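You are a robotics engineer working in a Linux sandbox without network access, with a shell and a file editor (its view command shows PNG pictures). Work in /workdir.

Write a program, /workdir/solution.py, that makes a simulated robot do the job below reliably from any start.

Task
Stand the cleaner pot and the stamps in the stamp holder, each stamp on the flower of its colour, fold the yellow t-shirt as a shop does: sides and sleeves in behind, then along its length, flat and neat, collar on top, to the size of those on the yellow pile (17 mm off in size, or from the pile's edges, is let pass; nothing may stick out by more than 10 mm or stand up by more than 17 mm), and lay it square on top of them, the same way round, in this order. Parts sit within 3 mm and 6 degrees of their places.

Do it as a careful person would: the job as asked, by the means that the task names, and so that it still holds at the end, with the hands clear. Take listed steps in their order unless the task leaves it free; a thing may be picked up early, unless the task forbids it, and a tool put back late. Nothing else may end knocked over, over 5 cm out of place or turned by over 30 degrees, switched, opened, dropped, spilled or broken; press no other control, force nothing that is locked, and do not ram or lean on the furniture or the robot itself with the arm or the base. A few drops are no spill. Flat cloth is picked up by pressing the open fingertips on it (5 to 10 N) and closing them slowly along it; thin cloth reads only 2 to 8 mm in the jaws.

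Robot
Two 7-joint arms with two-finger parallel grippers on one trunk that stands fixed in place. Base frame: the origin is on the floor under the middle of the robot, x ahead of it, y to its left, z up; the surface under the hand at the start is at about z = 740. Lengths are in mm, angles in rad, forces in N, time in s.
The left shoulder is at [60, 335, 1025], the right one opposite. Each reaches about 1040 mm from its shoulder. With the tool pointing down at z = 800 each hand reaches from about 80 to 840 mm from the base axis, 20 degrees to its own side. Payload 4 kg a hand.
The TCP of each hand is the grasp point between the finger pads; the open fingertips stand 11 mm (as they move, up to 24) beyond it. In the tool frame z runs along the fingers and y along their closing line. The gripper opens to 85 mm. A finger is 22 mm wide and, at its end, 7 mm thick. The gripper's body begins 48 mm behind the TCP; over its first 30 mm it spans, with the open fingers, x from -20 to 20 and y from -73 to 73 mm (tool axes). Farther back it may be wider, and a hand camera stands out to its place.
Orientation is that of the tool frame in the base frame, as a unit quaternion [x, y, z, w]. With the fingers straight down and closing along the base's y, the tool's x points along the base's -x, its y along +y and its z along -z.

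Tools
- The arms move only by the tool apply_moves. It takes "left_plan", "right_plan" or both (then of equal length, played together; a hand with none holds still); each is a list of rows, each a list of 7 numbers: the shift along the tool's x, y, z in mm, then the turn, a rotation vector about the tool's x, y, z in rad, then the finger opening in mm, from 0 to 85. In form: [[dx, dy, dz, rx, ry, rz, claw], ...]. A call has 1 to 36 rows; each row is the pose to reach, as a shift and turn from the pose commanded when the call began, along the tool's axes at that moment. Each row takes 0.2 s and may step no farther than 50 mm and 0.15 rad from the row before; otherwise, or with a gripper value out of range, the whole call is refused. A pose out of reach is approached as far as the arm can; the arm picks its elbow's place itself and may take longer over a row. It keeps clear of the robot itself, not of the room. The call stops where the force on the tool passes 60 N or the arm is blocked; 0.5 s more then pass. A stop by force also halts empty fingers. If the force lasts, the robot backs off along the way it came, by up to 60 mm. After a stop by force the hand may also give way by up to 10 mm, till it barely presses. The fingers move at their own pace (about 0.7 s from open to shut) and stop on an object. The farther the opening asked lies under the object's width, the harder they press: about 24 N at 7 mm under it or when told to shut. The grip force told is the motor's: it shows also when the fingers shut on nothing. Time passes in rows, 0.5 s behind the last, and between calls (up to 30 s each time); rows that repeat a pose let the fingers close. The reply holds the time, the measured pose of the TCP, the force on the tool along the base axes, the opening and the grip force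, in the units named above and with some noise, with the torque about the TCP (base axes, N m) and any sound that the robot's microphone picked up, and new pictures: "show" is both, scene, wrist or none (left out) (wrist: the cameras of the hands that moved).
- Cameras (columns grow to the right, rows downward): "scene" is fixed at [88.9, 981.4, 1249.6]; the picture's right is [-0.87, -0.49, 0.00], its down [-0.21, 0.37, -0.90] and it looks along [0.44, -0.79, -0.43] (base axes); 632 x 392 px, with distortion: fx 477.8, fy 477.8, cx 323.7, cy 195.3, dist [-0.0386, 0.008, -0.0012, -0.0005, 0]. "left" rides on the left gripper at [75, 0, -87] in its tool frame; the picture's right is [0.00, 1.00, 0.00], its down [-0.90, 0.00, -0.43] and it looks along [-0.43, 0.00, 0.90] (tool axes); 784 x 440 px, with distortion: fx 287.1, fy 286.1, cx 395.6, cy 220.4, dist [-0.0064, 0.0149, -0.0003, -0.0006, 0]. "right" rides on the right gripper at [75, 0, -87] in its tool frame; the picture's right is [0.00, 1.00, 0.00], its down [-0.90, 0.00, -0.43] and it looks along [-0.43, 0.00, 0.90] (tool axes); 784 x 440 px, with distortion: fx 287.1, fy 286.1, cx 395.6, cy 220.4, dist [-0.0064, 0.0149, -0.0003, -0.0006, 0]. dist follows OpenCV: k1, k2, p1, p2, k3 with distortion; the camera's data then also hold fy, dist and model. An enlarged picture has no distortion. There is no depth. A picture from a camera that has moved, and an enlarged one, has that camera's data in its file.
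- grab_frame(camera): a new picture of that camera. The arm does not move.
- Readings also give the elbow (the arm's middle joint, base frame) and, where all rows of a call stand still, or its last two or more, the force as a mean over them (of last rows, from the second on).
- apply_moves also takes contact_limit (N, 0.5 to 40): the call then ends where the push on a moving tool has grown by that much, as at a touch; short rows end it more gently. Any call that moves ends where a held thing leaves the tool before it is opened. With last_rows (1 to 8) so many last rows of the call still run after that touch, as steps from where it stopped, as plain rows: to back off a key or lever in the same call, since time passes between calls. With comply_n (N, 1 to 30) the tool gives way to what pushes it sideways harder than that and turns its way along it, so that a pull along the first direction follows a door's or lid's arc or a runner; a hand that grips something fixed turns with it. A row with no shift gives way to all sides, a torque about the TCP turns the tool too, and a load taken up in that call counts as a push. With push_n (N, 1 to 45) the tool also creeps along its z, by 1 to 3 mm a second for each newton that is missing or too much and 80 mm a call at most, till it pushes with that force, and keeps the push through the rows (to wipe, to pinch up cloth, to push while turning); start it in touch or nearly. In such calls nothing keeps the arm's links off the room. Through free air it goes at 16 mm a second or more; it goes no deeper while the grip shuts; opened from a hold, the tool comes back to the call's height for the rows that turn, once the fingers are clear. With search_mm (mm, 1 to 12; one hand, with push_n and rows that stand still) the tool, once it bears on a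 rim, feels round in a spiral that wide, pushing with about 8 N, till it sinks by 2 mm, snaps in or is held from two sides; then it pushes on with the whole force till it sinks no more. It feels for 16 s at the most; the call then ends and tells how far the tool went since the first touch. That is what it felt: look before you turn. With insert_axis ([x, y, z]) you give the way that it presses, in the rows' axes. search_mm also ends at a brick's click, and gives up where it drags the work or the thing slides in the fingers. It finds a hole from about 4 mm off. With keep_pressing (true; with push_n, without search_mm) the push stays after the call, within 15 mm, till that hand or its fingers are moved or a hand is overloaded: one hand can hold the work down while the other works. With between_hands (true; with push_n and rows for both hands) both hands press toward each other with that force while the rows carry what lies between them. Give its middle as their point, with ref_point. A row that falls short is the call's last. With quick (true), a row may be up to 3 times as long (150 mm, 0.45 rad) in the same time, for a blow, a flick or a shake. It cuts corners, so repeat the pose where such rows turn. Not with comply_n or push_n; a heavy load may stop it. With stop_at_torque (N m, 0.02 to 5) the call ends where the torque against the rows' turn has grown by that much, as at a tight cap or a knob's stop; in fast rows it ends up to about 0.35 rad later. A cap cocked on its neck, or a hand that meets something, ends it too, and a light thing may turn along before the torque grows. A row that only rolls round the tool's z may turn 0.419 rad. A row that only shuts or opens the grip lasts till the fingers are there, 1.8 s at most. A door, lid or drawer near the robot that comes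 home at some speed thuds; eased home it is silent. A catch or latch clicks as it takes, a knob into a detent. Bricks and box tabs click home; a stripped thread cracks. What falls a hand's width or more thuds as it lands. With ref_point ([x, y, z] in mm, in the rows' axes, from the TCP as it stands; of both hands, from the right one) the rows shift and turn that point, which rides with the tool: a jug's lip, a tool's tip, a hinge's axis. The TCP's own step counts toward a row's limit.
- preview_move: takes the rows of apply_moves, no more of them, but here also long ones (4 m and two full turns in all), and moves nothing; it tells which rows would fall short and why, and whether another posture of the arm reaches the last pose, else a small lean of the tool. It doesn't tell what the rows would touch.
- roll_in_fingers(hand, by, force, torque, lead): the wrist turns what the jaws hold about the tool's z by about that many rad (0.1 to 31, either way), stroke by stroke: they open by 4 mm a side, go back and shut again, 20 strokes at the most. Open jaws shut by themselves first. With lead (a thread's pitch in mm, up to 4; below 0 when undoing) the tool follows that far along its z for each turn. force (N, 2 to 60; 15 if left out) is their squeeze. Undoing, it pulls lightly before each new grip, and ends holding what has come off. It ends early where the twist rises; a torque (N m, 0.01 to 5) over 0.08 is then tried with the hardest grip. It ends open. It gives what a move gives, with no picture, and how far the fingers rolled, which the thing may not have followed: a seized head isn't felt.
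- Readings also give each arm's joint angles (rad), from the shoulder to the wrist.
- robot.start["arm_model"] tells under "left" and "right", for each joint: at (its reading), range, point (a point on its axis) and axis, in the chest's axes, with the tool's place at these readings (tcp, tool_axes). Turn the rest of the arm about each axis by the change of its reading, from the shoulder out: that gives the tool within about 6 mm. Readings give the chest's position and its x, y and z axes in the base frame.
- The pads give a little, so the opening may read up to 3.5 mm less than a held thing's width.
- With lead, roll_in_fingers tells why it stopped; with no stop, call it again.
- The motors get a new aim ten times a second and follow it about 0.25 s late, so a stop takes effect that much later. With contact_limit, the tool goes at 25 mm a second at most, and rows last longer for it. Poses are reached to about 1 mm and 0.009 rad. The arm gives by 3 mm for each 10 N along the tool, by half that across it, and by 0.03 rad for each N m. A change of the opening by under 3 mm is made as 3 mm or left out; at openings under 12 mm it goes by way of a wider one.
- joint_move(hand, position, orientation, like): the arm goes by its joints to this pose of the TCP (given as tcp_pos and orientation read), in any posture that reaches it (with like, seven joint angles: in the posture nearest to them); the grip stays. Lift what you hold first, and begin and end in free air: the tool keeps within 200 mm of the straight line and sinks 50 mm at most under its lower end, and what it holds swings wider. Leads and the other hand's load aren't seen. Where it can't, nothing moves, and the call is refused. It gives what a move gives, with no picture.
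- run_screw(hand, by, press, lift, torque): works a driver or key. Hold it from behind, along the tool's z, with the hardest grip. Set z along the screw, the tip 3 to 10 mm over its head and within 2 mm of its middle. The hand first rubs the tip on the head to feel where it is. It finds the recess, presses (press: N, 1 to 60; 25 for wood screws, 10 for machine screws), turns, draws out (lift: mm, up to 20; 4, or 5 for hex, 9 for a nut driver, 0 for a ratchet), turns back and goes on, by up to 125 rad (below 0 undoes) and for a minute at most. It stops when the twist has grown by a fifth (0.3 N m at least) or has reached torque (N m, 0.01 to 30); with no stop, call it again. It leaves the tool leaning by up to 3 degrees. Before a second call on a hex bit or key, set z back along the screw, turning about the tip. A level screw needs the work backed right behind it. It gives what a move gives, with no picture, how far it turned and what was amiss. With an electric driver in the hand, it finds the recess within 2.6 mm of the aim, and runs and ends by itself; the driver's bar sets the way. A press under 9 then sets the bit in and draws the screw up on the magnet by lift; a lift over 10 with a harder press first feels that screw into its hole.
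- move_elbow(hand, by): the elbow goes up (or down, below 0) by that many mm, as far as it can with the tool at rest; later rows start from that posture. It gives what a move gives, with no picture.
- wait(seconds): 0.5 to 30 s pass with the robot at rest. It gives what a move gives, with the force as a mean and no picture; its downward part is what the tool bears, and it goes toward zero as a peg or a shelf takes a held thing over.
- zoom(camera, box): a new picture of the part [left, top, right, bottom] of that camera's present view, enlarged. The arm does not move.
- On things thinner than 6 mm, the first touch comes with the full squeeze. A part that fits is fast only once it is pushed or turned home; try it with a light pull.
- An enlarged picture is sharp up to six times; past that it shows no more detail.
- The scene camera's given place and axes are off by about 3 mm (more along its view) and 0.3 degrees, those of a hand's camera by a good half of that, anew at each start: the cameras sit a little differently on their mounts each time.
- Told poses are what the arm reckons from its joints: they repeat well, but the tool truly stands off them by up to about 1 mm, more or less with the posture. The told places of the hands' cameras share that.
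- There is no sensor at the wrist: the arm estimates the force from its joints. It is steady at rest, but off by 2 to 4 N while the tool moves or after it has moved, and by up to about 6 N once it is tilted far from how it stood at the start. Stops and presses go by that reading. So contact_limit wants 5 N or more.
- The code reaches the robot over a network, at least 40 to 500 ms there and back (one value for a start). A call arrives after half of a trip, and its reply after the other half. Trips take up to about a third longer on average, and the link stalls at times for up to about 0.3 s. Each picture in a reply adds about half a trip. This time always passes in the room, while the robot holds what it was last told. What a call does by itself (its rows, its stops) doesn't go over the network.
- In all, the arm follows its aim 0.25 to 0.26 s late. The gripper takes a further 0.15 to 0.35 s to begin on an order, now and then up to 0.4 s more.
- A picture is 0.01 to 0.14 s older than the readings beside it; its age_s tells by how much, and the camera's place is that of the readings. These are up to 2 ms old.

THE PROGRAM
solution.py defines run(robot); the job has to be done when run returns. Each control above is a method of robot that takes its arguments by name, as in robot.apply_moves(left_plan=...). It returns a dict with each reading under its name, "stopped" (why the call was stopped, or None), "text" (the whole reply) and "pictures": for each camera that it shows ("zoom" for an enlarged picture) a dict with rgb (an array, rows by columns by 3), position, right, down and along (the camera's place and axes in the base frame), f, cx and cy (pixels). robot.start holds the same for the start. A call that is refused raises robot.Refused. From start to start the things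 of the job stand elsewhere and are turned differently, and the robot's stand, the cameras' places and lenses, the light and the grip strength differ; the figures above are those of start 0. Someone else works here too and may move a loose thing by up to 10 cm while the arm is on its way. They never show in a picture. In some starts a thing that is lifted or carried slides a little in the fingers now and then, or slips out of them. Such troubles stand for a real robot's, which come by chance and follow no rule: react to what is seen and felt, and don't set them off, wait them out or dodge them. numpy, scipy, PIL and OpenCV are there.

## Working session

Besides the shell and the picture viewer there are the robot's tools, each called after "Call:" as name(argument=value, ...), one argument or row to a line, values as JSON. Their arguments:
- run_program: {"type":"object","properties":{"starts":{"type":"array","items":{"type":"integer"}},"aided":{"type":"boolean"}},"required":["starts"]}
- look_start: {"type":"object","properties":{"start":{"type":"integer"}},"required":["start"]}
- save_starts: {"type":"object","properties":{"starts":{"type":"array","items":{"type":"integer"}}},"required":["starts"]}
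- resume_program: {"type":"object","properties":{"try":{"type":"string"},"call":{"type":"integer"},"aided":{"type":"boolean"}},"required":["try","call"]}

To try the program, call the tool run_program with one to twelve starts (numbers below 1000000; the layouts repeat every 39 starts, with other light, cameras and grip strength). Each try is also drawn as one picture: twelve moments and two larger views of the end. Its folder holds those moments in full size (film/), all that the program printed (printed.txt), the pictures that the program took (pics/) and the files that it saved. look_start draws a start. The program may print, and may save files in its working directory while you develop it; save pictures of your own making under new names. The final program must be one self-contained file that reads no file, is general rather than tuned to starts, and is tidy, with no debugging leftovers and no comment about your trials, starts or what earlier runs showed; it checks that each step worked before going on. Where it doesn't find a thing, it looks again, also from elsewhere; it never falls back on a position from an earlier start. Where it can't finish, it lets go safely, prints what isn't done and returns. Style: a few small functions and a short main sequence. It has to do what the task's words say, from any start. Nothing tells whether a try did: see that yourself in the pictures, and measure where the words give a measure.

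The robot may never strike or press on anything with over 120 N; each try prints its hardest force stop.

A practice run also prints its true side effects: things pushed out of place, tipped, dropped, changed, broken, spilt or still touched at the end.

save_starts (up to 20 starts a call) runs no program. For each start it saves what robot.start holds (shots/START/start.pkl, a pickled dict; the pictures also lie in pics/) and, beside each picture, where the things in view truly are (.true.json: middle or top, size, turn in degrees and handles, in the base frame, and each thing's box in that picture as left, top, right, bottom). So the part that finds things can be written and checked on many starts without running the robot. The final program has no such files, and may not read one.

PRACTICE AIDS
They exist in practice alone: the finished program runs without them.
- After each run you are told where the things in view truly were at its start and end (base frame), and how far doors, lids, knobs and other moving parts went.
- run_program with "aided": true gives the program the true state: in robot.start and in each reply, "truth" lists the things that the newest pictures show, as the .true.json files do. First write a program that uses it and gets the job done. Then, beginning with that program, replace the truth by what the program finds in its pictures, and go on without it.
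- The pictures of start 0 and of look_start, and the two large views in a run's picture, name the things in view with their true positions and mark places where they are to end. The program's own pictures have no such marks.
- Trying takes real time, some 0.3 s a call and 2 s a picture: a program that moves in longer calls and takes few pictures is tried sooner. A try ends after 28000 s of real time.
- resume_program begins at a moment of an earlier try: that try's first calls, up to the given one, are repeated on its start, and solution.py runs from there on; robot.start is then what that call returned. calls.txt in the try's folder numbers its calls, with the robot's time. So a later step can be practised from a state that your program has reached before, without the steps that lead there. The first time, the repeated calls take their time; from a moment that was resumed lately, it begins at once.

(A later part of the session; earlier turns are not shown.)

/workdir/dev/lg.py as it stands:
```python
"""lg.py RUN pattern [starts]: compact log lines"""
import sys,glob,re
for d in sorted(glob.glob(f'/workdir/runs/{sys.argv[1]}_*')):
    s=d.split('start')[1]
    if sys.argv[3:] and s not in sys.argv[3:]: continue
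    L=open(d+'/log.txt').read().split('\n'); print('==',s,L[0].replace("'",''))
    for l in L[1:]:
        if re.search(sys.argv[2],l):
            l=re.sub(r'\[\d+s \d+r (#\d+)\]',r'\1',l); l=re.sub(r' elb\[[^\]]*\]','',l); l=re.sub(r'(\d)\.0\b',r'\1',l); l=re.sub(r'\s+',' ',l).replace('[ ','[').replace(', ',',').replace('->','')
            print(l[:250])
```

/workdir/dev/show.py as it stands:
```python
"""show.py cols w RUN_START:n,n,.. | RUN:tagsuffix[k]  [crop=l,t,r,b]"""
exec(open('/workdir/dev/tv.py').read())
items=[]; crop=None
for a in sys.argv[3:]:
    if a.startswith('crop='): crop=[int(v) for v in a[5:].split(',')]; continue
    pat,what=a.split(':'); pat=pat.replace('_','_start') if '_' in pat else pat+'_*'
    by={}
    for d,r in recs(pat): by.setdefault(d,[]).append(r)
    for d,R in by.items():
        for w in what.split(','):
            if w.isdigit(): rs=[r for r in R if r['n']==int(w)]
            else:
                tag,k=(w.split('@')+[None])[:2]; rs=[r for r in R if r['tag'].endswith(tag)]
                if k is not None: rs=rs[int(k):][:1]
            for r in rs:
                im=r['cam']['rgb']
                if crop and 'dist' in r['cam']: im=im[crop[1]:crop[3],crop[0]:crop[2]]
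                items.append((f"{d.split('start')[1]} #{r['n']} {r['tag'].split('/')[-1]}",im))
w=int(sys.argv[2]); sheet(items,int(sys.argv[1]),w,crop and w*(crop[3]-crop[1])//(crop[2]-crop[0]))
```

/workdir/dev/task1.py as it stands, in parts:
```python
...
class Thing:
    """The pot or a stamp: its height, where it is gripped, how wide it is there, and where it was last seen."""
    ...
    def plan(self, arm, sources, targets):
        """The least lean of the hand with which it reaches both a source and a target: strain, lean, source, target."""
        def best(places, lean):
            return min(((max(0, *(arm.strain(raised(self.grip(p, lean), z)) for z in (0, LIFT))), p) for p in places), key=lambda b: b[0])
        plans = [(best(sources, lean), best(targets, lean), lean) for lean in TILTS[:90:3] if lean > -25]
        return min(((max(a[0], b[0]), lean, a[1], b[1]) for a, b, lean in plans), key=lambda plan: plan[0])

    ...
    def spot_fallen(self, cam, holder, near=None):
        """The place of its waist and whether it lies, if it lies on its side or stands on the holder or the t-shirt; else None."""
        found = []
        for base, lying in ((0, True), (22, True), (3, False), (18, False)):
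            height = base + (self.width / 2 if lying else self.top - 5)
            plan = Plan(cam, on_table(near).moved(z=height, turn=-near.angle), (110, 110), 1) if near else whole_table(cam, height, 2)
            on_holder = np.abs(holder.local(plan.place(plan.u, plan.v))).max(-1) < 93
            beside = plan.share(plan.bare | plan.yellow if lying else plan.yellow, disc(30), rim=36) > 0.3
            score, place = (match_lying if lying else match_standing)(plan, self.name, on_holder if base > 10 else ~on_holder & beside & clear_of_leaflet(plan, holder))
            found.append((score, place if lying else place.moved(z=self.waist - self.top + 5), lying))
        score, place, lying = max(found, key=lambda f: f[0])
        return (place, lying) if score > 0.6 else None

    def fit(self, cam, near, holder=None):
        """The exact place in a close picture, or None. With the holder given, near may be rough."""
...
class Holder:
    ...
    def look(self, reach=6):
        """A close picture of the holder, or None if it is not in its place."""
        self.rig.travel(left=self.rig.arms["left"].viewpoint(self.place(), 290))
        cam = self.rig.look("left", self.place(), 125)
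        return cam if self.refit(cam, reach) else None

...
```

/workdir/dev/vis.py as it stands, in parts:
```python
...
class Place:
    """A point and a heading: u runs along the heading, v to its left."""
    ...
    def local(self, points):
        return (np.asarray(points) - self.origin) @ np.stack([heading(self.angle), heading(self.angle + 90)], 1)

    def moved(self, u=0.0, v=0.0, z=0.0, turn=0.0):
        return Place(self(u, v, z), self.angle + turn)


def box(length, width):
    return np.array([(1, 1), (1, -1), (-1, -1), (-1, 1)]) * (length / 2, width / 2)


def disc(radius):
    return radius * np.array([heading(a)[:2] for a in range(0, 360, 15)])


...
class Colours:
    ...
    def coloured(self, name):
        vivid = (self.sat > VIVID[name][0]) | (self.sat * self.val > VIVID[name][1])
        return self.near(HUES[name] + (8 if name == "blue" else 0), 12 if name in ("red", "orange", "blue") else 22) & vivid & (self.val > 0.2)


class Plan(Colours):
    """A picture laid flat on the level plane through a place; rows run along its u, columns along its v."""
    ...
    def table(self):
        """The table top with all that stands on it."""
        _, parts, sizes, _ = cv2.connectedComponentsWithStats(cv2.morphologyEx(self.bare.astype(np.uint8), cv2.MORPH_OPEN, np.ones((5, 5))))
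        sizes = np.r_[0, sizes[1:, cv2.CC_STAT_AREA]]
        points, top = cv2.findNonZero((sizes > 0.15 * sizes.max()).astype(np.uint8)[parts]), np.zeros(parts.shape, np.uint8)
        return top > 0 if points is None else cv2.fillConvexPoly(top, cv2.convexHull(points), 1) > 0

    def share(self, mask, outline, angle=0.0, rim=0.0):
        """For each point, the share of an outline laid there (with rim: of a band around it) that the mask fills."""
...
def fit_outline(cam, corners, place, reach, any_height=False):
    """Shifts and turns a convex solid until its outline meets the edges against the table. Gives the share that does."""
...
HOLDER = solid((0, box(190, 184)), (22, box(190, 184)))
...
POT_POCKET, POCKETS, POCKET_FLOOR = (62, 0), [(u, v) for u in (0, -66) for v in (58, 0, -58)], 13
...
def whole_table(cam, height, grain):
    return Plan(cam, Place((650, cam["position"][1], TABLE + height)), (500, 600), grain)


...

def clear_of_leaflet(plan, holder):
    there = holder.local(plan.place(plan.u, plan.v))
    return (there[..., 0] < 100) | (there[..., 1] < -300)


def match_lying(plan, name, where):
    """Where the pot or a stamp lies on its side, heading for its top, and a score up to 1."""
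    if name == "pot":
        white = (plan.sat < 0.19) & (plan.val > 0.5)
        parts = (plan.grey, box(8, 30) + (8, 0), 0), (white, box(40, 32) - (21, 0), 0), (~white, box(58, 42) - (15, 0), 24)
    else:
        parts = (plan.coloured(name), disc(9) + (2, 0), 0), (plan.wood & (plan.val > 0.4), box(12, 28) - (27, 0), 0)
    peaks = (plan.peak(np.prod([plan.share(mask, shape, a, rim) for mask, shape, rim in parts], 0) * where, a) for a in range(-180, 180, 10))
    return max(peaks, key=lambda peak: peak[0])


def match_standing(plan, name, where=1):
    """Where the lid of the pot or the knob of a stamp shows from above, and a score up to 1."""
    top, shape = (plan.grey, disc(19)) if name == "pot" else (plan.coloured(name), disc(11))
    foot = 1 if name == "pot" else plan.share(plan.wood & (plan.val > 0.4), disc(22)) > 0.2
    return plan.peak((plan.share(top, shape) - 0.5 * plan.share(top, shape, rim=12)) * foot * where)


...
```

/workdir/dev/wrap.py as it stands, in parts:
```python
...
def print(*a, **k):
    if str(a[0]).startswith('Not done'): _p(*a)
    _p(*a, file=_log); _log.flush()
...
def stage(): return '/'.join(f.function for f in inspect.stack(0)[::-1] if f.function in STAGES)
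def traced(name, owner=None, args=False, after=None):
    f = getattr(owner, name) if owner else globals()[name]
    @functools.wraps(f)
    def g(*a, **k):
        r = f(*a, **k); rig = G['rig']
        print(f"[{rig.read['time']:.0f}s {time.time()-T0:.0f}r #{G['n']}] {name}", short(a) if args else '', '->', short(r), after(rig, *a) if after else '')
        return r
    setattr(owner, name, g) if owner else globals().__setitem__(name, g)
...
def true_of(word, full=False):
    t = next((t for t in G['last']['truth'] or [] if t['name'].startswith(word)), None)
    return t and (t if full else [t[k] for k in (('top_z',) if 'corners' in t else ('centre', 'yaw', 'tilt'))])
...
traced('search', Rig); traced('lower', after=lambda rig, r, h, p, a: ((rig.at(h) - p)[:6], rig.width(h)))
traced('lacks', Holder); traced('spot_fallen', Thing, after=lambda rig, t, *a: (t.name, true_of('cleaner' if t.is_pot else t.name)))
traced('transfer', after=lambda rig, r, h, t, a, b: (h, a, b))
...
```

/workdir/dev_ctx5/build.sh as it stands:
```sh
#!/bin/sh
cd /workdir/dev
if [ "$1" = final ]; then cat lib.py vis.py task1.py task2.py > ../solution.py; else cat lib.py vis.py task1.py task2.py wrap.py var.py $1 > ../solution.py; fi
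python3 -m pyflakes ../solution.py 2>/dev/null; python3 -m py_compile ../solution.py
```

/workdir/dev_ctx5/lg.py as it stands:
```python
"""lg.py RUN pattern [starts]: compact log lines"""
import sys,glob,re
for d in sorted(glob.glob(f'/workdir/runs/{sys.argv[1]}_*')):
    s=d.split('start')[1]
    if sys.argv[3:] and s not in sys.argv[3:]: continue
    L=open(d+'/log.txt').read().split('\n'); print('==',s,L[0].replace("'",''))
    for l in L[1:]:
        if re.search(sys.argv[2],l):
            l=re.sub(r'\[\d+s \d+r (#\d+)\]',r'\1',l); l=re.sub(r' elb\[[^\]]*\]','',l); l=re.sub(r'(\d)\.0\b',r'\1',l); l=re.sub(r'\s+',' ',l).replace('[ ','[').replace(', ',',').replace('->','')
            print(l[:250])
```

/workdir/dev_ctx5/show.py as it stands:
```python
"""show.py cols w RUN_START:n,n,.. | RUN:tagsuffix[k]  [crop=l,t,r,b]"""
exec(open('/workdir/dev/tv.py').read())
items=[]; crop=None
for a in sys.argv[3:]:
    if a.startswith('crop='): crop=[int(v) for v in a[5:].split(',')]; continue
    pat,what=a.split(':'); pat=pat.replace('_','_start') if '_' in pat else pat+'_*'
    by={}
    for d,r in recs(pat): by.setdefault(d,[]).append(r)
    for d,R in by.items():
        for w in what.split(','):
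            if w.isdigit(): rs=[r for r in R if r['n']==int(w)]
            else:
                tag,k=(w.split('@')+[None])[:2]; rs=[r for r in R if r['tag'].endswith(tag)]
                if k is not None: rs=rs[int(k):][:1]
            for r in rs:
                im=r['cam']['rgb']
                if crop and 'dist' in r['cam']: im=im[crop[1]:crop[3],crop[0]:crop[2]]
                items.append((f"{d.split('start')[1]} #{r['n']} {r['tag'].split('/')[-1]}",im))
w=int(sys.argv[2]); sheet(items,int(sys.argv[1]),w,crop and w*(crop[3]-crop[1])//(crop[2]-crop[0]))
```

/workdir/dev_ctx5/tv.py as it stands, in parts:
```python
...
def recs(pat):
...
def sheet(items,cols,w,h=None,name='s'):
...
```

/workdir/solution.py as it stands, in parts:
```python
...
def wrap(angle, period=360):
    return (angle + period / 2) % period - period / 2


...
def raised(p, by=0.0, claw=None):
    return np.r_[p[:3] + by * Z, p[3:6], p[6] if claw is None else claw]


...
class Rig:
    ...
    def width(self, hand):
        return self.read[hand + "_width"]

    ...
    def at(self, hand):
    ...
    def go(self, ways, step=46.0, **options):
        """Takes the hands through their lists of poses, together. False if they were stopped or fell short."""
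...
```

```bash
cd /workdir && python3 - <<'E'
p='dev/vis.py'; s=open(p).read()
s=s.replace("disc(9) + (2, 0), 0), (plan.wood & (plan.val > 0.4), box(12, 28) - (27, 0), 0)","disc(10), 0), (plan.wood & (plan.val > 0.4), box(14, 28) - (30, 0), 0)")
a=s.index('def clear_of_leaflet('); b=s.index('def match_lying(')
s=s[:a]+'''def clear_of_prints(plan, holder, name):
    """Where no picture can be taken for the thing: the leaflet behind the holder shows them all, the t-shirt the stamps' colours."""
    u, v = np.moveaxis(holder.local(plan.place(plan.u, plan.v)), -1, 0)
    return (u < 100) | (v < -300) if name == "pot" else (u < 120) & (v > -310)


'''+s[b:]
s=s.replace("clear_of_leaflet(plan, holder)",'clear_of_prints(plan, holder, "pot")')
open(p,'w').write(s)
p='dev/task1.py'; s=open(p).read()
s=s.replace("clear_of_leaflet(plan, holder)",'clear_of_prints(plan, holder, self.name)').replace("if score > 0.6 else None\n\n    def fit","if score > 0.7 else None\n\n    def fit")
open(p,'w').write(s)
p='dev/wrap.py'; s=open(p).read()
s=s.replace("traced('lacks', Holder);","""_lift = lift
def lift(rig, hand, thing):
    if not stage().endswith('transfer'): return _lift(rig, hand, thing)
    a = rig.at(hand); rig.look(hand); rig.go({hand: [raised(a, claw=0)] * 2}); w = rig.width(hand); rig.look(hand); rig.claw[hand] = a[6]
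    r = _lift(rig, hand, thing); rig.look(hand); print('lift', a[:6], w, rig.width(hand), r is not None, true_of('cleaner' if thing.is_pot else thing.name)); return r
traced('lacks', Holder);""")
open(p,'w').write(s)
E
sed -i 's/score > 0.6 else None/score > 0.7 else None/' dev/ev1.py; sh dev/build.sh; grep -n "v > -310\|0.7 else" solution.py | head
```

```text
454:    return (u < 100) | (v < -300) if name == "pot" else (u < 120) & (v > -310)
610:        return (place, lying) if score > 0.7 else None
```

Call:
run_program(
  starts=[248,250,251,252,253,254],
  aided=true,
)

```text
start 248: the program ran to its end; ended at 274 s after 141 calls; force stops 0; side effects: none; picture: runs/021_start248/film.png
truly, at the start (base frame, mm): red fabric stamp middle [415.0, 442.0, 764.0], turned -93.0 degrees; blue fabric stamp middle [608.0, 207.0, 764.0], turned -110.0 degrees; green fabric stamp middle [535.0, 271.0, 764.0], turned -53.0 degrees; purple fabric stamp middle [591.0, 502.0, 764.0], turned -129.0 degrees; pink fabric stamp middle [551.0, 169.0, 764.0], turned -83.0 degrees; orange fabric stamp middle [443.0, 301.0, 764.0], turned -123.0 degrees; cleaner pot middle [736.0, -465.0, 769.0], turned 116.0 degrees; yellow t-shirt middle [626.0, -49.0, 742.0], its own corners (two of the hem, then the upper outer ends) [[371.0, 79.0, 742.0], [423.0, -250.0, 742.0], [779.0, -281.0, 743.0], [700.0, 218.0, 743.0]], the middle of its top edge [826.0, -17.0, 742.0], 100% lying open; stamp holder middle [671.0, 350.0, 751.0], turned -90.0 degrees
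truly, at the end (base frame, mm): red fabric stamp middle [415.0, 442.0, 764.0], turned -93.0 degrees; blue fabric stamp middle [608.0, 207.0, 764.0], turned -110.0 degrees; green fabric stamp middle [535.0, 271.0, 764.0], turned -53.0 degrees; purple fabric stamp middle [591.0, 502.0, 764.0], turned -129.0 degrees; pink fabric stamp middle [551.0, 169.0, 764.0], turned -83.0 degrees; orange fabric stamp middle [443.0, 301.0, 764.0], turned -123.0 degrees; cleaner pot middle [558.0, -114.0, 772.0], turned 152.0 degrees; yellow t-shirt middle [626.0, -49.0, 742.0], its own corners (two of the hem, then the upper outer ends) [[371.0, 79.0, 742.0], [423.0, -250.0, 742.0], [779.0, -281.0, 743.0], [700.0, 218.0, 743.0]], the middle of its top edge [826.0, -17.0, 742.0], 100% lying open; folded yellow t-shirt middle [534.0, -474.0, 771.0], turned -83.0 degrees; folded yellow t-shirt middle [536.0, -478.0, 750.0], turned -86.0 degrees; stamp holder middle [671.0, 350.0, 751.0], turned -90.0 degrees
Not done: the cleaner pot is not in the holder

start 250: the program ran to its end; ended at 795 s after 453 calls; force stops 0; side effects: none; picture: runs/021_start250/film.png
truly, at the start (base frame, mm): red fabric stamp middle [379.0, 442.0, 764.0], turned -121.0 degrees; blue fabric stamp middle [528.0, 156.0, 764.0], turned -112.0 degrees; green fabric stamp middle [354.0, 324.0, 764.0], turned -50.0 degrees; purple fabric stamp middle [554.0, 431.0, 764.0], turned -99.0 degrees; pink fabric stamp middle [436.0, 240.0, 764.0], turned -96.0 degrees; orange fabric stamp middle [486.0, 366.0, 764.0], turned -117.0 degrees; cleaner pot middle [597.0, -353.0, 769.0], turned 53.0 degrees; yellow t-shirt middle [576.0, -99.0, 742.0], its own corners (two of the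 hem, then the upper outer ends) [[321.0, 29.0, 742.0], [373.0, -300.0, 742.0], [729.0, -330.0, 743.0], [650.0, 168.0, 743.0]], the middle of its top edge [776.0, -67.0, 742.0], 100% lying open; stamp holder middle [621.0, 300.0, 751.0], turned -90.0 degrees; leaflet middle [875.0, 267.0, 873.0], turned -98.0 degrees
truly, at the end (base frame, mm): red fabric stamp middle [553.0, 358.0, 777.0], turned -90.0 degrees; blue fabric stamp middle [554.0, 301.0, 777.0], turned -90.0 degrees; green fabric stamp middle [553.0, 243.0, 777.0], turned -90.0 degrees; purple fabric stamp middle [619.0, 358.0, 777.0], turned -90.0 degrees; pink fabric stamp middle [619.0, 301.0, 777.0], turned 90.0 degrees; orange fabric stamp middle [619.0, 242.0, 777.0], turned 90.0 degrees; cleaner pot middle [681.0, 300.0, 782.0], turned 34.0 degrees; yellow t-shirt middle [576.0, -99.0, 742.0], its own corners (two of the hem, then the upper outer ends) [[321.0, 29.0, 742.0], [373.0, -300.0, 742.0], [729.0, -331.0, 742.0], [651.0, 167.0, 742.0]], the middle of its top edge [776.0, -67.0, 742.0], 100% lying open; folded yellow t-shirt middle [489.0, -556.0, 771.0], turned -75.0 degrees; folded yellow t-shirt middle [491.0, -559.0, 750.0], turned -77.0 degrees; stamp holder middle [619.0, 300.0, 751.0], turned -90.0 degrees

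start 251: the program ran to its end; ended at 404 s after 239 calls; force stops 0; side effects: none; picture: runs/021_start251/film.png
truly, at the start (base frame, mm): red fabric stamp middle [468.0, 467.0, 764.0], turned 100.0 degrees; blue fabric stamp middle [408.0, 139.0, 764.0], turned -78.0 degrees; green fabric stamp middle [488.0, 201.0, 764.0], turned -80.0 degrees; purple fabric stamp middle [441.0, 398.0, 764.0], turned -72.0 degrees; pink fabric stamp middle [372.0, 222.0, 764.0], turned -92.0 degrees; orange fabric stamp middle [440.0, 314.0, 764.0], turned 96.0 degrees; cleaner pot middle [787.0, -431.0, 769.0], turned -119.0 degrees; yellow t-shirt middle [576.0, -99.0, 742.0], its own corners (two of the hem, then the upper outer ends) [[321.0, 29.0, 742.0], [373.0, -300.0, 742.0], [729.0, -330.0, 743.0], [650.0, 168.0, 743.0]], the middle of its top edge [776.0, -67.0, 742.0], 100% lying open; stamp holder middle [621.0, 300.0, 751.0], turned -90.0 degrees; leaflet middle [915.0, 292.0, 873.0], turned -97.0 degrees
truly, at the end (base frame, mm): red fabric stamp middle [556.0, 357.0, 777.0], turned 90.0 degrees; blue fabric stamp middle [555.0, 300.0, 777.0], turned -90.0 degrees; green fabric stamp middle [555.0, 242.0, 777.0], turned -90.0 degrees; purple fabric stamp middle [621.0, 359.0, 777.0], turned -90.0 degrees; pink fabric stamp middle [621.0, 301.0, 777.0], turned -89.0 degrees; orange fabric stamp middle [622.0, 242.0, 777.0], turned -90.0 degrees; cleaner pot middle [683.0, 301.0, 782.0], turned 13.0 degrees; yellow t-shirt middle [576.0, -99.0, 742.0], its own corners (two of the hem, then the upper outer ends) [[321.0, 29.0, 742.0], [373.0, -300.0, 742.0], [729.0, -330.0, 743.0], [650.0, 168.0, 743.0]], the middle of its top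 edge [776.0, -67.0, 742.0], 100% lying open; folded yellow t-shirt middle [519.0, -502.0, 771.0], turned -98.0 degrees; folded yellow t-shirt middle [516.0, -516.0, 750.0], turned -100.0 degrees; stamp holder middle [621.0, 300.0, 751.0], turned -90.0 degrees

start 252: the program ran to its end; ended at 51 s after 28 calls; force stops 0; side effects: none; picture: runs/021_start252/film.png
truly, at the start (base frame, mm): red fabric stamp middle [503.0, 541.0, 764.0], turned -95.0 degrees; blue fabric stamp middle [629.0, 238.0, 764.0], turned 128.0 degrees; green fabric stamp middle [539.0, 335.0, 764.0], turned -84.0 degrees; purple fabric stamp middle [582.0, 519.0, 764.0], turned -68.0 degrees; pink fabric stamp middle [475.0, 227.0, 764.0], turned -52.0 degrees; orange fabric stamp middle [524.0, 400.0, 764.0], turned 150.0 degrees; cleaner pot middle [912.0, -284.0, 769.0], turned 169.0 degrees; yellow t-shirt middle [676.0, 1.0, 742.0], its own corners (two of the hem, then the upper outer ends) [[421.0, 129.0, 742.0], [473.0, -200.0, 742.0], [829.0, -231.0, 743.0], [750.0, 268.0, 743.0]], the middle of its top edge [876.0, 33.0, 742.0], 100% lying open; folded yellow t-shirt middle [591.0, -323.0, 771.0], turned -75.0 degrees; stamp holder middle [721.0, 400.0, 751.0], turned -90.0 degrees; folded yellow t-shirt middle [593.0, -326.0, 750.0], turned -78.0 degrees
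truly, at the end (base frame, mm): red fabric stamp middle [503.0, 541.0, 764.0], turned -95.0 degrees; blue fabric stamp middle [629.0, 238.0, 764.0], turned 128.0 degrees; green fabric stamp middle [539.0, 335.0, 764.0], turned -84.0 degrees; purple fabric stamp middle [582.0, 519.0, 764.0], turned -68.0 degrees; pink fabric stamp middle [475.0, 227.0, 764.0], turned -52.0 degrees; orange fabric stamp middle [524.0, 400.0, 764.0], turned 150.0 degrees; cleaner pot middle [912.0, -284.0, 769.0], turned 169.0 degrees; yellow t-shirt middle [676.0, 1.0, 742.0], its own corners (two of the hem, then the upper outer ends) [[421.0, 129.0, 742.0], [473.0, -200.0, 742.0], [829.0, -231.0, 743.0], [750.0, 268.0, 743.0]], the middle of its top edge [876.0, 33.0, 742.0], 100% lying open; folded yellow t-shirt middle [591.0, -323.0, 771.0], turned -75.0 degrees; folded yellow t-shirt middle [593.0, -326.0, 750.0], turned -78.0 degrees; stamp holder middle [721.0, 400.0, 751.0], turned -90.0 degrees
Not done: the room for the cleaner pot is nowhere to be seen

start 253: the program ran to its end; ended at 680 s after 436 calls; force stops 0; side effects: none; picture: runs/021_start253/film.png
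truly, at the start (base frame, mm): red fabric stamp middle [480.0, 456.0, 764.0], turned -60.0 degrees; blue fabric stamp middle [502.0, 191.0, 764.0], turned -145.0 degrees; green fabric stamp middle [566.0, 284.0, 764.0], turned -26.0 degrees; purple fabric stamp middle [567.0, 485.0, 764.0], turned -77.0 degrees; pink fabric stamp middle [483.0, 341.0, 764.0], turned -52.0 degrees; orange fabric stamp middle [584.0, 402.0, 764.0], turned -110.0 degrees; cleaner pot middle [785.0, -429.0, 769.0], turned -164.0 degrees; yellow t-shirt middle [676.0, -49.0, 742.0], its own corners (two of the hem, then the upper outer ends) [[421.0, 79.0, 742.0], [473.0, -250.0, 742.0], [829.0, -281.0, 743.0], [750.0, 218.0, 743.0]], the middle of its top edge [876.0, -17.0, 742.0], 100% lying open; stamp holder middle [721.0, 350.0, 751.0], turned -90.0 degrees; folded yellow t-shirt middle [586.0, -415.0, 771.0], turned -92.0 degrees; folded yellow t-shirt middle [585.0, -425.0, 750.0], turned -94.0 degrees
truly, at the end (base frame, mm): red fabric stamp middle [654.0, 410.0, 777.0], turned -91.0 degrees; blue fabric stamp middle [653.0, 352.0, 777.0], turned -91.0 degrees; green fabric stamp middle [653.0, 294.0, 777.0], turned -90.0 degrees; purple fabric stamp middle [719.0, 409.0, 777.0], turned -91.0 degrees; pink fabric stamp middle [719.0, 351.0, 777.0], turned -92.0 degrees; orange fabric stamp middle [718.0, 293.0, 777.0], turned 89.0 degrees; cleaner pot middle [781.0, 350.0, 782.0], turned 6.0 degrees; yellow t-shirt middle [676.0, -49.0, 742.0], its own corners (two of the hem, then the upper outer ends) [[421.0, 79.0, 742.0], [473.0, -250.0, 742.0], [829.0, -281.0, 743.0], [750.0, 218.0, 743.0]], the middle of its top edge [876.0, -17.0, 742.0], 100% lying open; folded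 yellow t-shirt middle [586.0, -415.0, 771.0], turned -92.0 degrees; folded yellow t-shirt middle [585.0, -425.0, 750.0], turned -94.0 degrees

start 254: the program ran to its end; ended at 818 s after 455 calls; force stops 0; side effects: none; picture: runs/021_start254/film.png
truly, at the start (base frame, mm): red fabric stamp middle [457.0, 510.0, 764.0], turned -141.0 degrees; blue fabric stamp middle [563.0, 290.0, 764.0], turned -78.0 degrees; green fabric stamp middle [493.0, 409.0, 764.0], turned -57.0 degrees; purple fabric stamp middle [535.0, 491.0, 764.0], turned -151.0 degrees; pink fabric stamp middle [458.0, 195.0, 764.0], turned -103.0 degrees; orange fabric stamp middle [499.0, 294.0, 764.0], turned -106.0 degrees; cleaner pot middle [795.0, -388.0, 769.0], turned 89.0 degrees; yellow t-shirt middle [676.0, 1.0, 742.0], its own corners (two of the hem, then the upper outer ends) [[421.0, 129.0, 742.0], [473.0, -200.0, 742.0], [829.0, -231.0, 743.0], [750.0, 268.0, 743.0]], the middle of its top edge [876.0, 33.0, 742.0], 100% lying open; stamp holder middle [721.0, 400.0, 751.0], turned -90.0 degrees; folded yellow t-shirt middle [613.0, -392.0, 771.0], turned -87.0 degrees
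truly, at the end (base frame, mm): red fabric stamp middle [535.0, 595.0, 764.0], turned 46.0 degrees; blue fabric stamp middle [563.0, 290.0, 764.0], turned -78.0 degrees; green fabric stamp middle [493.0, 409.0, 764.0], turned -57.0 degrees; purple fabric stamp middle [720.0, 458.0, 777.0], turned -88.0 degrees; pink fabric stamp middle [720.0, 400.0, 777.0], turned 90.0 degrees; orange fabric stamp middle [721.0, 343.0, 777.0], turned -90.0 degrees; cleaner pot middle [782.0, 400.0, 782.0], turned -104.0 degrees; yellow t-shirt middle [676.0, 1.0, 742.0], its own corners (two of the hem, then the upper outer ends) [[421.0, 129.0, 742.0], [473.0, -200.0, 742.0], [829.0, -231.0, 743.0], [750.0, 268.0, 743.0]], the middle of its top edge [876.0, 33.0, 742.0], 100% lying open; folded yellow t-shirt middle [613.0, -392.0, 771.0], turned -87.0 degrees; folded yellow t-shirt middle [613.0, -399.0, 750.0], turned -90.0 degrees; stamp holder middle [719.0, 400.0, 751.0], turned -90.0 degrees
Not done: the pink stamp is not in the holder
```

```bash
cd /workdir && python3 dev/lg.py 021 'DROP|rescue|^lift|!!' 250 251 253 254 | cut -c1-130 | grep -v "rescue  None" | sed 's/the commanded pose.*//'; python3 dev/lg.py 021 'DROP|fit |rescue|fallen' 248 | head -12| cut -c1-130;  python3 dev/lg.py 021 'lacks' 254 | tail -12 | uniq -f1
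```

```text
== 250 layout 16 {wipe2: 24, drops: 0.45}
DROP pot [445.7 -47. 850.1 -15.2 -6.7 216. 0. ]
lift [408.8 -109.3 749.9 -0.1 -0.1 249.9] 40.5 40.5 True [[414,-95,839],158,90]
lift [497.4 -778.9 752.4 -10.2 -28.2 250. ] 40.5 40.5 True [[493,-788,838],-23,89]
#85 rescue  P(498,-773.4,740,0) 
DROP pink [587.2 292.9 850. -13. 2. 179.3 0. ]
lift [590.5 292.4 786.8 -0.1 0.1 180. ] 23.6 23.6 True [[595,292,864],-91,0]
#188 rescue  P(562,541.1,740,0) 
DROP orange [597.9 259.8 850. 0.2 32.5 177.3 0. ]
lift [634.3 152. 745.8 0.1 -0.1 110.1] 23.6 23.6 True [[641,133,837],113,107]
lift [549.2 570.1 746.1 -10.2 28.3 109.8] 24 24 True [[542,585,835],-66,107]
#261 rescue  P(550,568.1,740,0) 
DROP red [449.5 409.2 850. 6.8 27.2 161.9 0. ]
== 251 layout 17 {wipe2: 24, drops: 0.45}
DROP pot [659.2 -403.8 850. 21.3 39.5 193.2 0. ]
DROP purple [501.3 384.2 850. -40.6 10.8 192.1 0. ]
DROP orange [533.2 276.4 850. -36.8 -8.3 183. 0. ]
lift [538.5 275.6 786.6 -0. -0.1 179.9] 23.5 23.5 True [[539,276,864],94,0]
#163 rescue  P(550,569.2,740,0) 
== 253 layout 19 {wipe2: 24, drops: 0.45}
DROP pot [694.9 -141.1 850. -13.7 34. 197.1 0. ]
lift [692. -146.3 776.9 0.2 -0.2 179.9] 40.3 40.3 True [[691,-147,850],-147,2]
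#59 rescue  P(534,-633.8,740,0) 
DROP orange [634.1 362.3 850. 27.5 11.8 167.8 0. ]
lift [571.7 383.8 746.1 -0.1 0.1 210.3] 23.5 23.5 True [[584,392,835],-147,107]
lift [536.5 598.6 746.5 -10.3 28.3 110. ] 24.1 24.1 True [[532,608,835],-67,107]
#200 rescue  P(538,595.2,740,0) 
DROP blue [652.7 349.5 850. 28.1 3.5 179.4 0. ]
lift [676.8 350.3 768.7 0.3 -0.3 180.2] 40 45.6 False [[667,351,779],-90,52]
lift [676.5 351.2 767.8 0. -0.5 180.2] 40 45.6 False [[667,351,779],-91,52]
lift [676.1 351.7 767.9 0.2 0.2 180. ] 40 45.6 False [[667,352,779],-90,53]
lift [676.5 352.4 767.8 0.1 0.2 180. ] 40 46.5 False [[667,352,779],-90,53]
lift [675.5 352.9 766.5 -0.3 0.2 180.1] 40 45.6 False [[667,353,779],-90,54]
 !! #376 apply_moves advance/rescue/transfer stopped in row 2 (left hand): the held thing left the tool; 
lift [676.5 353. 768.1 -0.1 -0.1 180.2] 23.5 23.5 True [[666,352,856],-87,62]
lift [544. 579.9 746.9 -14.9 25.8 120.2] 23.5 23.5 True [[541,585,835],-150,90]
#399 rescue  P(546,577.5,740,0) 
== 254 layout 20 {wipe2: 24, drops: 0.45}
DROP pot [696. -342.7 850. -11. -2.1 180.9 0. ]
lift [682.5 -341.7 776.7 -0.3 0. 180. ] 42.8 42.4 True [[681,-342,886],93,0]
#59 rescue  P(542,-615.2,740,0) 
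DROP purple [646.6 472. 850. -11. -2.3 156. 0. ]
lift [714.2 426.1 767.6 0.1 0.3 159.9] 25.2 25.2 True [[727,417,854],-121,98]
lift [539.9 635.3 746.2 22.9 -19.1 320.2] 23.9 23.9 True [[549,625,834],-135,91]
#152 rescue  P(538,637.9,740,0) 
DROP pink [682.8 372.7 850. -12.3 40.4 178.4 0. ]
lift [782.9 346.1 765.5 2. -0.1 140. ] 23.9 23.9 True [[773,351,857],-126,91]
lift [535.5 641.5 745.4 -14.9 26.2 119.8] 23.7 23.7 True [[531,650,834],-147,90]
#225 rescue  P(538,639.1,740,0) 
DROP red [646. 460.8 850. -10.7 -3.4 177.8 0. ]
lift [721.7 402.3 786.3 0.1 -0.2 180.3] 23.9 23.9 True [[721,401,855],90,2]
#312 rescue  P(538,593.2,740,0) 
lift [721.4 403.2 785. -0.1 0. 180. ] 23.9 23.9 True [[720,402,855],-90,3]
#354 rescue  P(538,592.7,740,0) 
lift [693.4 526.7 753.6 0.1 -0.2 180. ] 23.2 23.2 True [[678,526,832],87,99]
lift [536.2 594.9 745.9 -15. 26.2 120.1] 23.9 23.9 True [[531,607,833],27,99]
#410 rescue  P(538,591.8,740,0) 
lift [720.3 401.4 783.8 -0.3 -0.2 180.1] 23.9 23.9 True [[721,401,855],90,1]
#436 rescue  P(546,677.1,740,0) 
== 248 layout 14 {wipe2: 24, drops: 0.45}
#8 refit  True ('P(670.8,350.2,740,0.1)',0,[[671,350,751],-90,0])
#10 refit  True ('P(673.3,348.5,740,0)',np.float64(-5.2),[[671,350,751],-90,0])
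#17 fit  P(736.2,-463.8,740,-0) ('pot',[[736,-465,769],116,0])
#19 fit  P(736.3,-463.6,740,5.9) ('pot',[[736,-465,769],116,0])
DROP pot [560.7 -117.9 850. -8.1 -8.6 205.5 0. ]
#29 spot_fallen  None ('pot',[[558,-114,772],152,0])
#29 rescue  None 
#32 refit  True ('P(673.7,348.7,740,0.1)',np.float64(-5.2),[[671,350,751],-90,0])
#39 fit  None ('pot',[[558,-114,772],152,0])
#41 spot_fallen  None ('pot',[[558,-114,772],152,0])
#41 rescue  None 
#227 lacks  (pink orange red blue green) 
#253 lacks  (orange red blue green) 
#271 lacks  (red blue green) 
#288 lacks  (pink red blue green) 
#372 lacks  (red blue green) 
#412 lacks  (pink red blue green) 
```

```bash
cd /workdir && grep -n "spot_fallen" runs/021_start253/log.txt | tail -12 | head -3 | cut -c1-140; python3 dev/show.py 4 400 021_248:39,41 021_254:271,288,412 021_253:rescue@-4,transfer@-9 021_252:search@2
```

```text
140:[486s 653r #300] spot_fallen  -> (P(678.0,352.4,774,0.0) True) ('blue', [[667.0, 351.0, 779.0], -91.0, 52])
144:[492s 662r #304] spot_fallen  -> (P(676.0,351.4,774,0.0) True) ('blue', [[667.0, 351.0, 779.0], -91.0, 52])
145:[494s 665r #306] spot_fallen  -> (P(676.0,351.4,774,0.0) True) ('blue', [[667.0, 351.0, 779.0], -91.0, 52])
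```

View /workdir/viz/s.png

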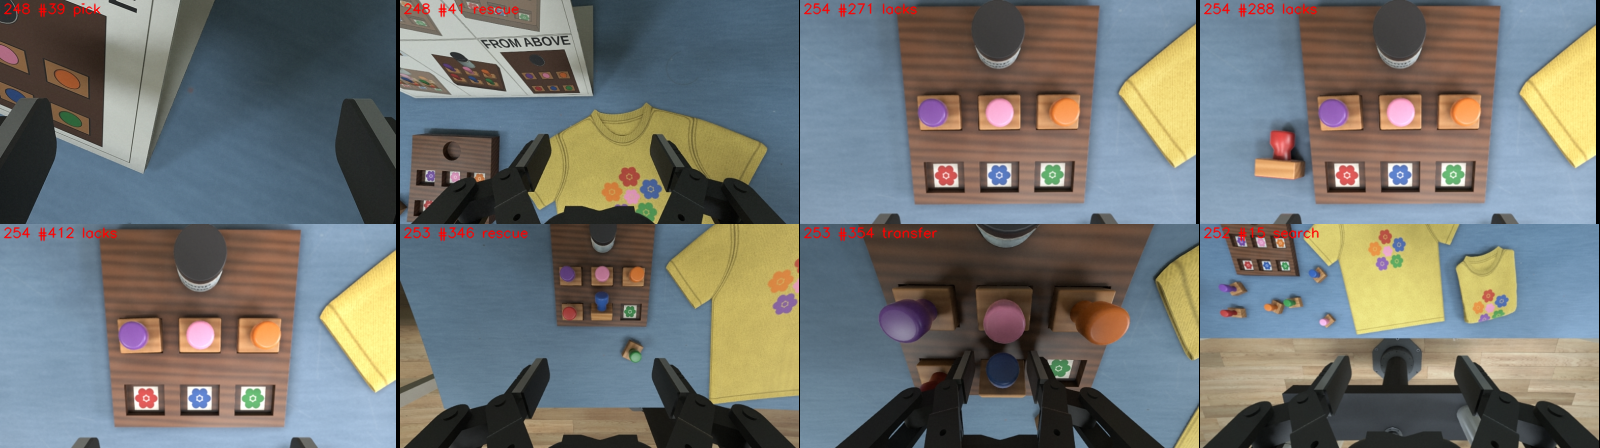

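```bash
cd /workdir && grep -E "search|fit " runs/021_start248/log.txt | sed -n '6,8p' | cut -c1-120; cat > /tmp/a.py <<'E'
exec(open('/workdir/dev/tv.py').read())
import collections
H={}; S=collections.defaultdict(list); N=collections.defaultdict(list)
for d,r in recs('02[01]_*'):
    if 'holder' in r['T']: H[d]=Place(r['T']['holder']['centre'][:2]+[740],0)
    if r['tag']!='lacks' or 'dist' in r['cam']: continue
    sh,pl=fit_outline(r['cam'],HOLDER,H[d],6)
    for name,at in zip(['pot','purple','pink','orange','red','blue','green'],[POT_POCKET]+POCKETS):
        th=Thing(name); pk=pl.moved(*at,POCKET_FLOOR); t=r['T'].get('cleaner' if name=='pot' else name)
        s,top=match_standing(Plan(r['cam'],pk.moved(z=th.top-3),(45,45),0.5),name); o=pk.local(top())
        seated=t and np.hypot(*pk.local(t['centre']))<5 and t['tilt']<5 and t['centre'][2] in (777,782)
        (S if seated else N)[name].append((s,*o,np.hypot(*o)))
for n in S:
    a=np.array(S[n]); b=np.array(N[n]); print(n,len(a),'score',np.round(np.percentile(a[:,0],[0,50])*100),'off',a[:,1:3].mean(0),a[:,3].max().round(1),'| empty',len(b),np.round(b[b[:,3]<6,0].max(initial=0),2))
items=[]
for d,r in recs('021_start248'):
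    if r['n'] in(35,37) :
        p=whole_table(r['cam'],55,2); items+=[(str(r['n']),p.rgb[::-1,::-1]),('grey',np.dstack([p.grey[::-1,::-1]]*3).astype(np.float32))]
for d,r in recs('021_start254'):
    if r['n']==288:
        p=Plan(r['cam'],H[d].moved(z=58),(120,120),0.5); items+=[('',np.dstack([p.coloured('pink'),p.wood&(p.val>.4),p.coloured('purple')]).astype(np.float32)[::-1,::-1])]
sheet(items,3,480,400)
E
python3 /tmp/a.py
```

```text
[35s 39r #17] fit  -> P(736.2,-463.8,740,-0.0) ('pot', [[736.0, -465.0, 769.0], 116.0, 0])
[37s 42r #19] fit  -> P(736.3,-463.6,740,5.9) ('pot', [[736.0, -465.0, 769.0], 116.0, 0])
[64s 78r #32] refit  -> True ('P(673.7,348.7,740,0.1)', np.float64(-5.2), [[671.0, 350.0, 751.0], -90.0, 0])
pot 61 score [98. 99.] off [-1.8  0.1] 2.5 | empty 72 0.0
purple 50 score [100. 100.] off [ 0.3 -0.5] 2.5 | empty 83 1.0
pink 39 score [ 23. 100.] off [0.6 0.3] 3.6 | empty 94 0.75
orange 32 score [ 80. 100.] off [0.3 0.3] 3.2 | empty 101 0.0
red 19 score [100. 100.] off [-0.2 -0.2] 1.1 | empty 114 0.0
blue 9 score [ 90. 100.] off [0.8 0.3] 1.8 | empty 124 0.0
green 3 score [100. 100.] off [0.  0.3] 0.7 | empty 130 0.0
```

View /workdir/viz/s.png

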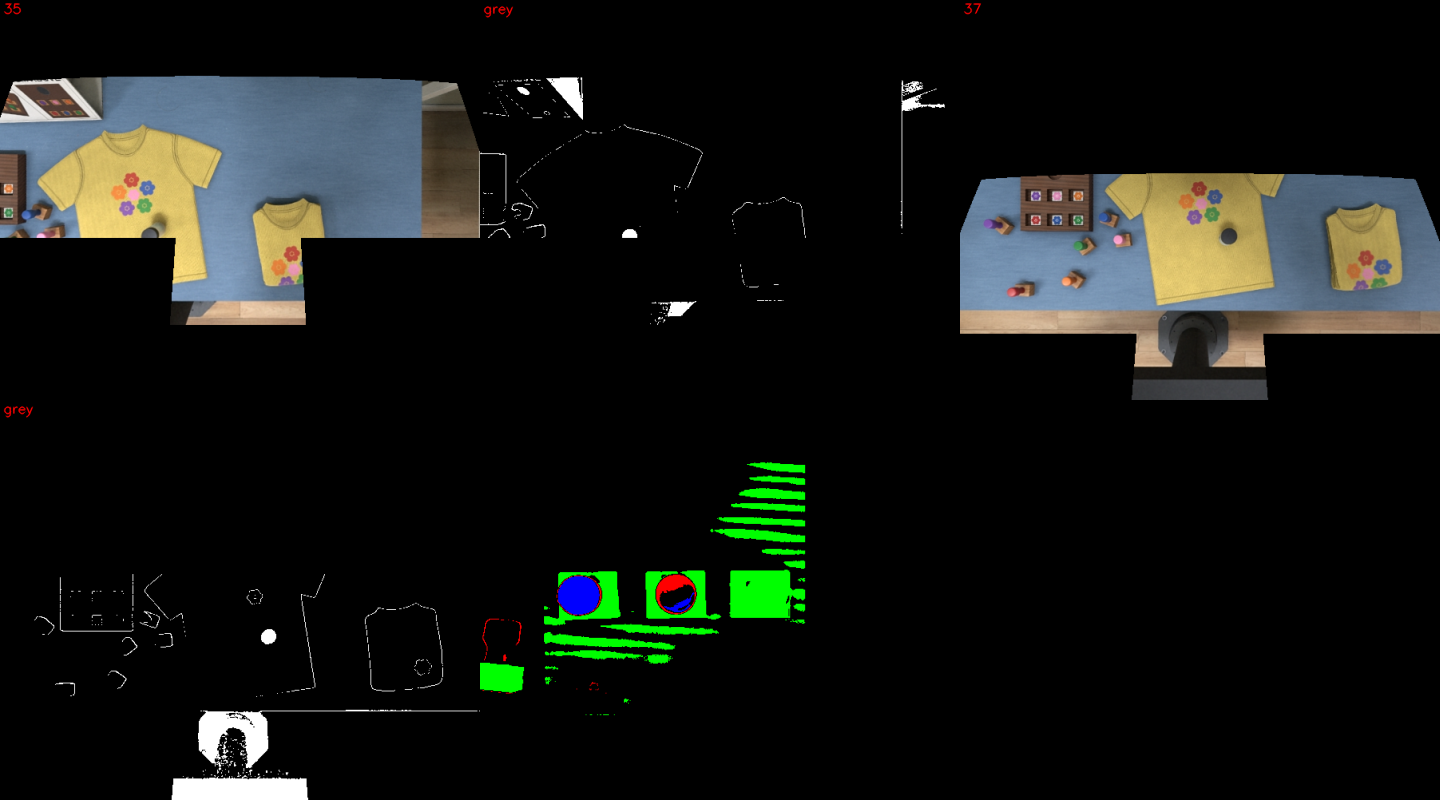

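```bash
cd /workdir && cat > /tmp/a.py <<'E'
exec(open('/workdir/dev/tv.py').read())
import collections
H={}; T=[]; F=[]; hue=collections.defaultdict(list); n=collections.Counter()
for pat in ('01[6-9]_*','02[01]_*'):
  for d,r in recs(pat):
    if 'holder' in r['T']: H[d]=Place(r['T']['holder']['centre'][:2]+[740],0)
    if d not in H or r['tag']=='snap': continue
    for c in ('pink','purple'):
        t=r['T'].get(c)
        if t and t['tilt']<3 and r['tag'].endswith(('lacks','pick')) and 'dist' not in r['cam'] and n[d,c]<3:
            p=Plan(r['cam'],Place(np.add(t['centre'],(0,0,23))),(6,6),1)
            if p.seen.all(): n[d,c]+=1; hue[c].append(np.percentile(p.hue,[10,50,90]))
    t=r['T'].get('cleaner')
    if r['tag'].endswith('search') and r['hand']=='right' and n[d]<2 and t and t['tilt']<5 and t['centre'][2]<775:
        n[d]+=1; plan=whole_table(r['cam'],55,2); ring=plan.share(plan.bare|plan.yellow,disc(25),rim=36)
        sc=(plan.share(plan.grey,disc(20))-plan.share(plan.grey,disc(20),rim=20))*clear_of_prints(plan,H[d],'pot')*(plan.share(plan.table(),disc(20))>.5)*(ring>.4)
        near=np.linalg.norm(plan.place(plan.u,plan.v)[...,:2]-t['centre'][:2],axis=-1)<45
        i=np.argmax(sc*near); j=np.argmax(sc*~near); T.append((sc.flat[i],ring.flat[i])); F.append((sc.flat[j],ring.flat[j]))
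for c in hue: print(c,np.percentile(hue[c],[0,5,50,95,100],axis=0).T.round())
T=np.array(T);F=np.array(F); np.set_printoptions(precision=2)
print('true',np.percentile(T[T[:,0]>.55],[0,2,10,50],axis=0).T,(T[:,0]<.55).sum(),len(T)); print('false',F[np.argsort(-F[:,0])[:8]].T)
E
python3 /tmp/a.py
```

```text
purple [[210. 254. 261. 265. 269.]
 [211. 258. 264. 267. 271.]
 [212. 262. 266. 269. 272.]]
pink [[ 11. 242. 317. 328. 331.]
 [ 41. 257. 321. 330. 340.]
 [239. 282. 325. 333. 355.]]
true [[0.72 0.76 0.79 0.84]
 [0.5  0.66 0.96 1.  ]] 51 120
false [[0.62 0.56 0.56 0.54 0.47 0.45 0.44 0.43]
 [0.4  0.43 0.42 0.5  0.59 0.58 0.59 0.58]]
```

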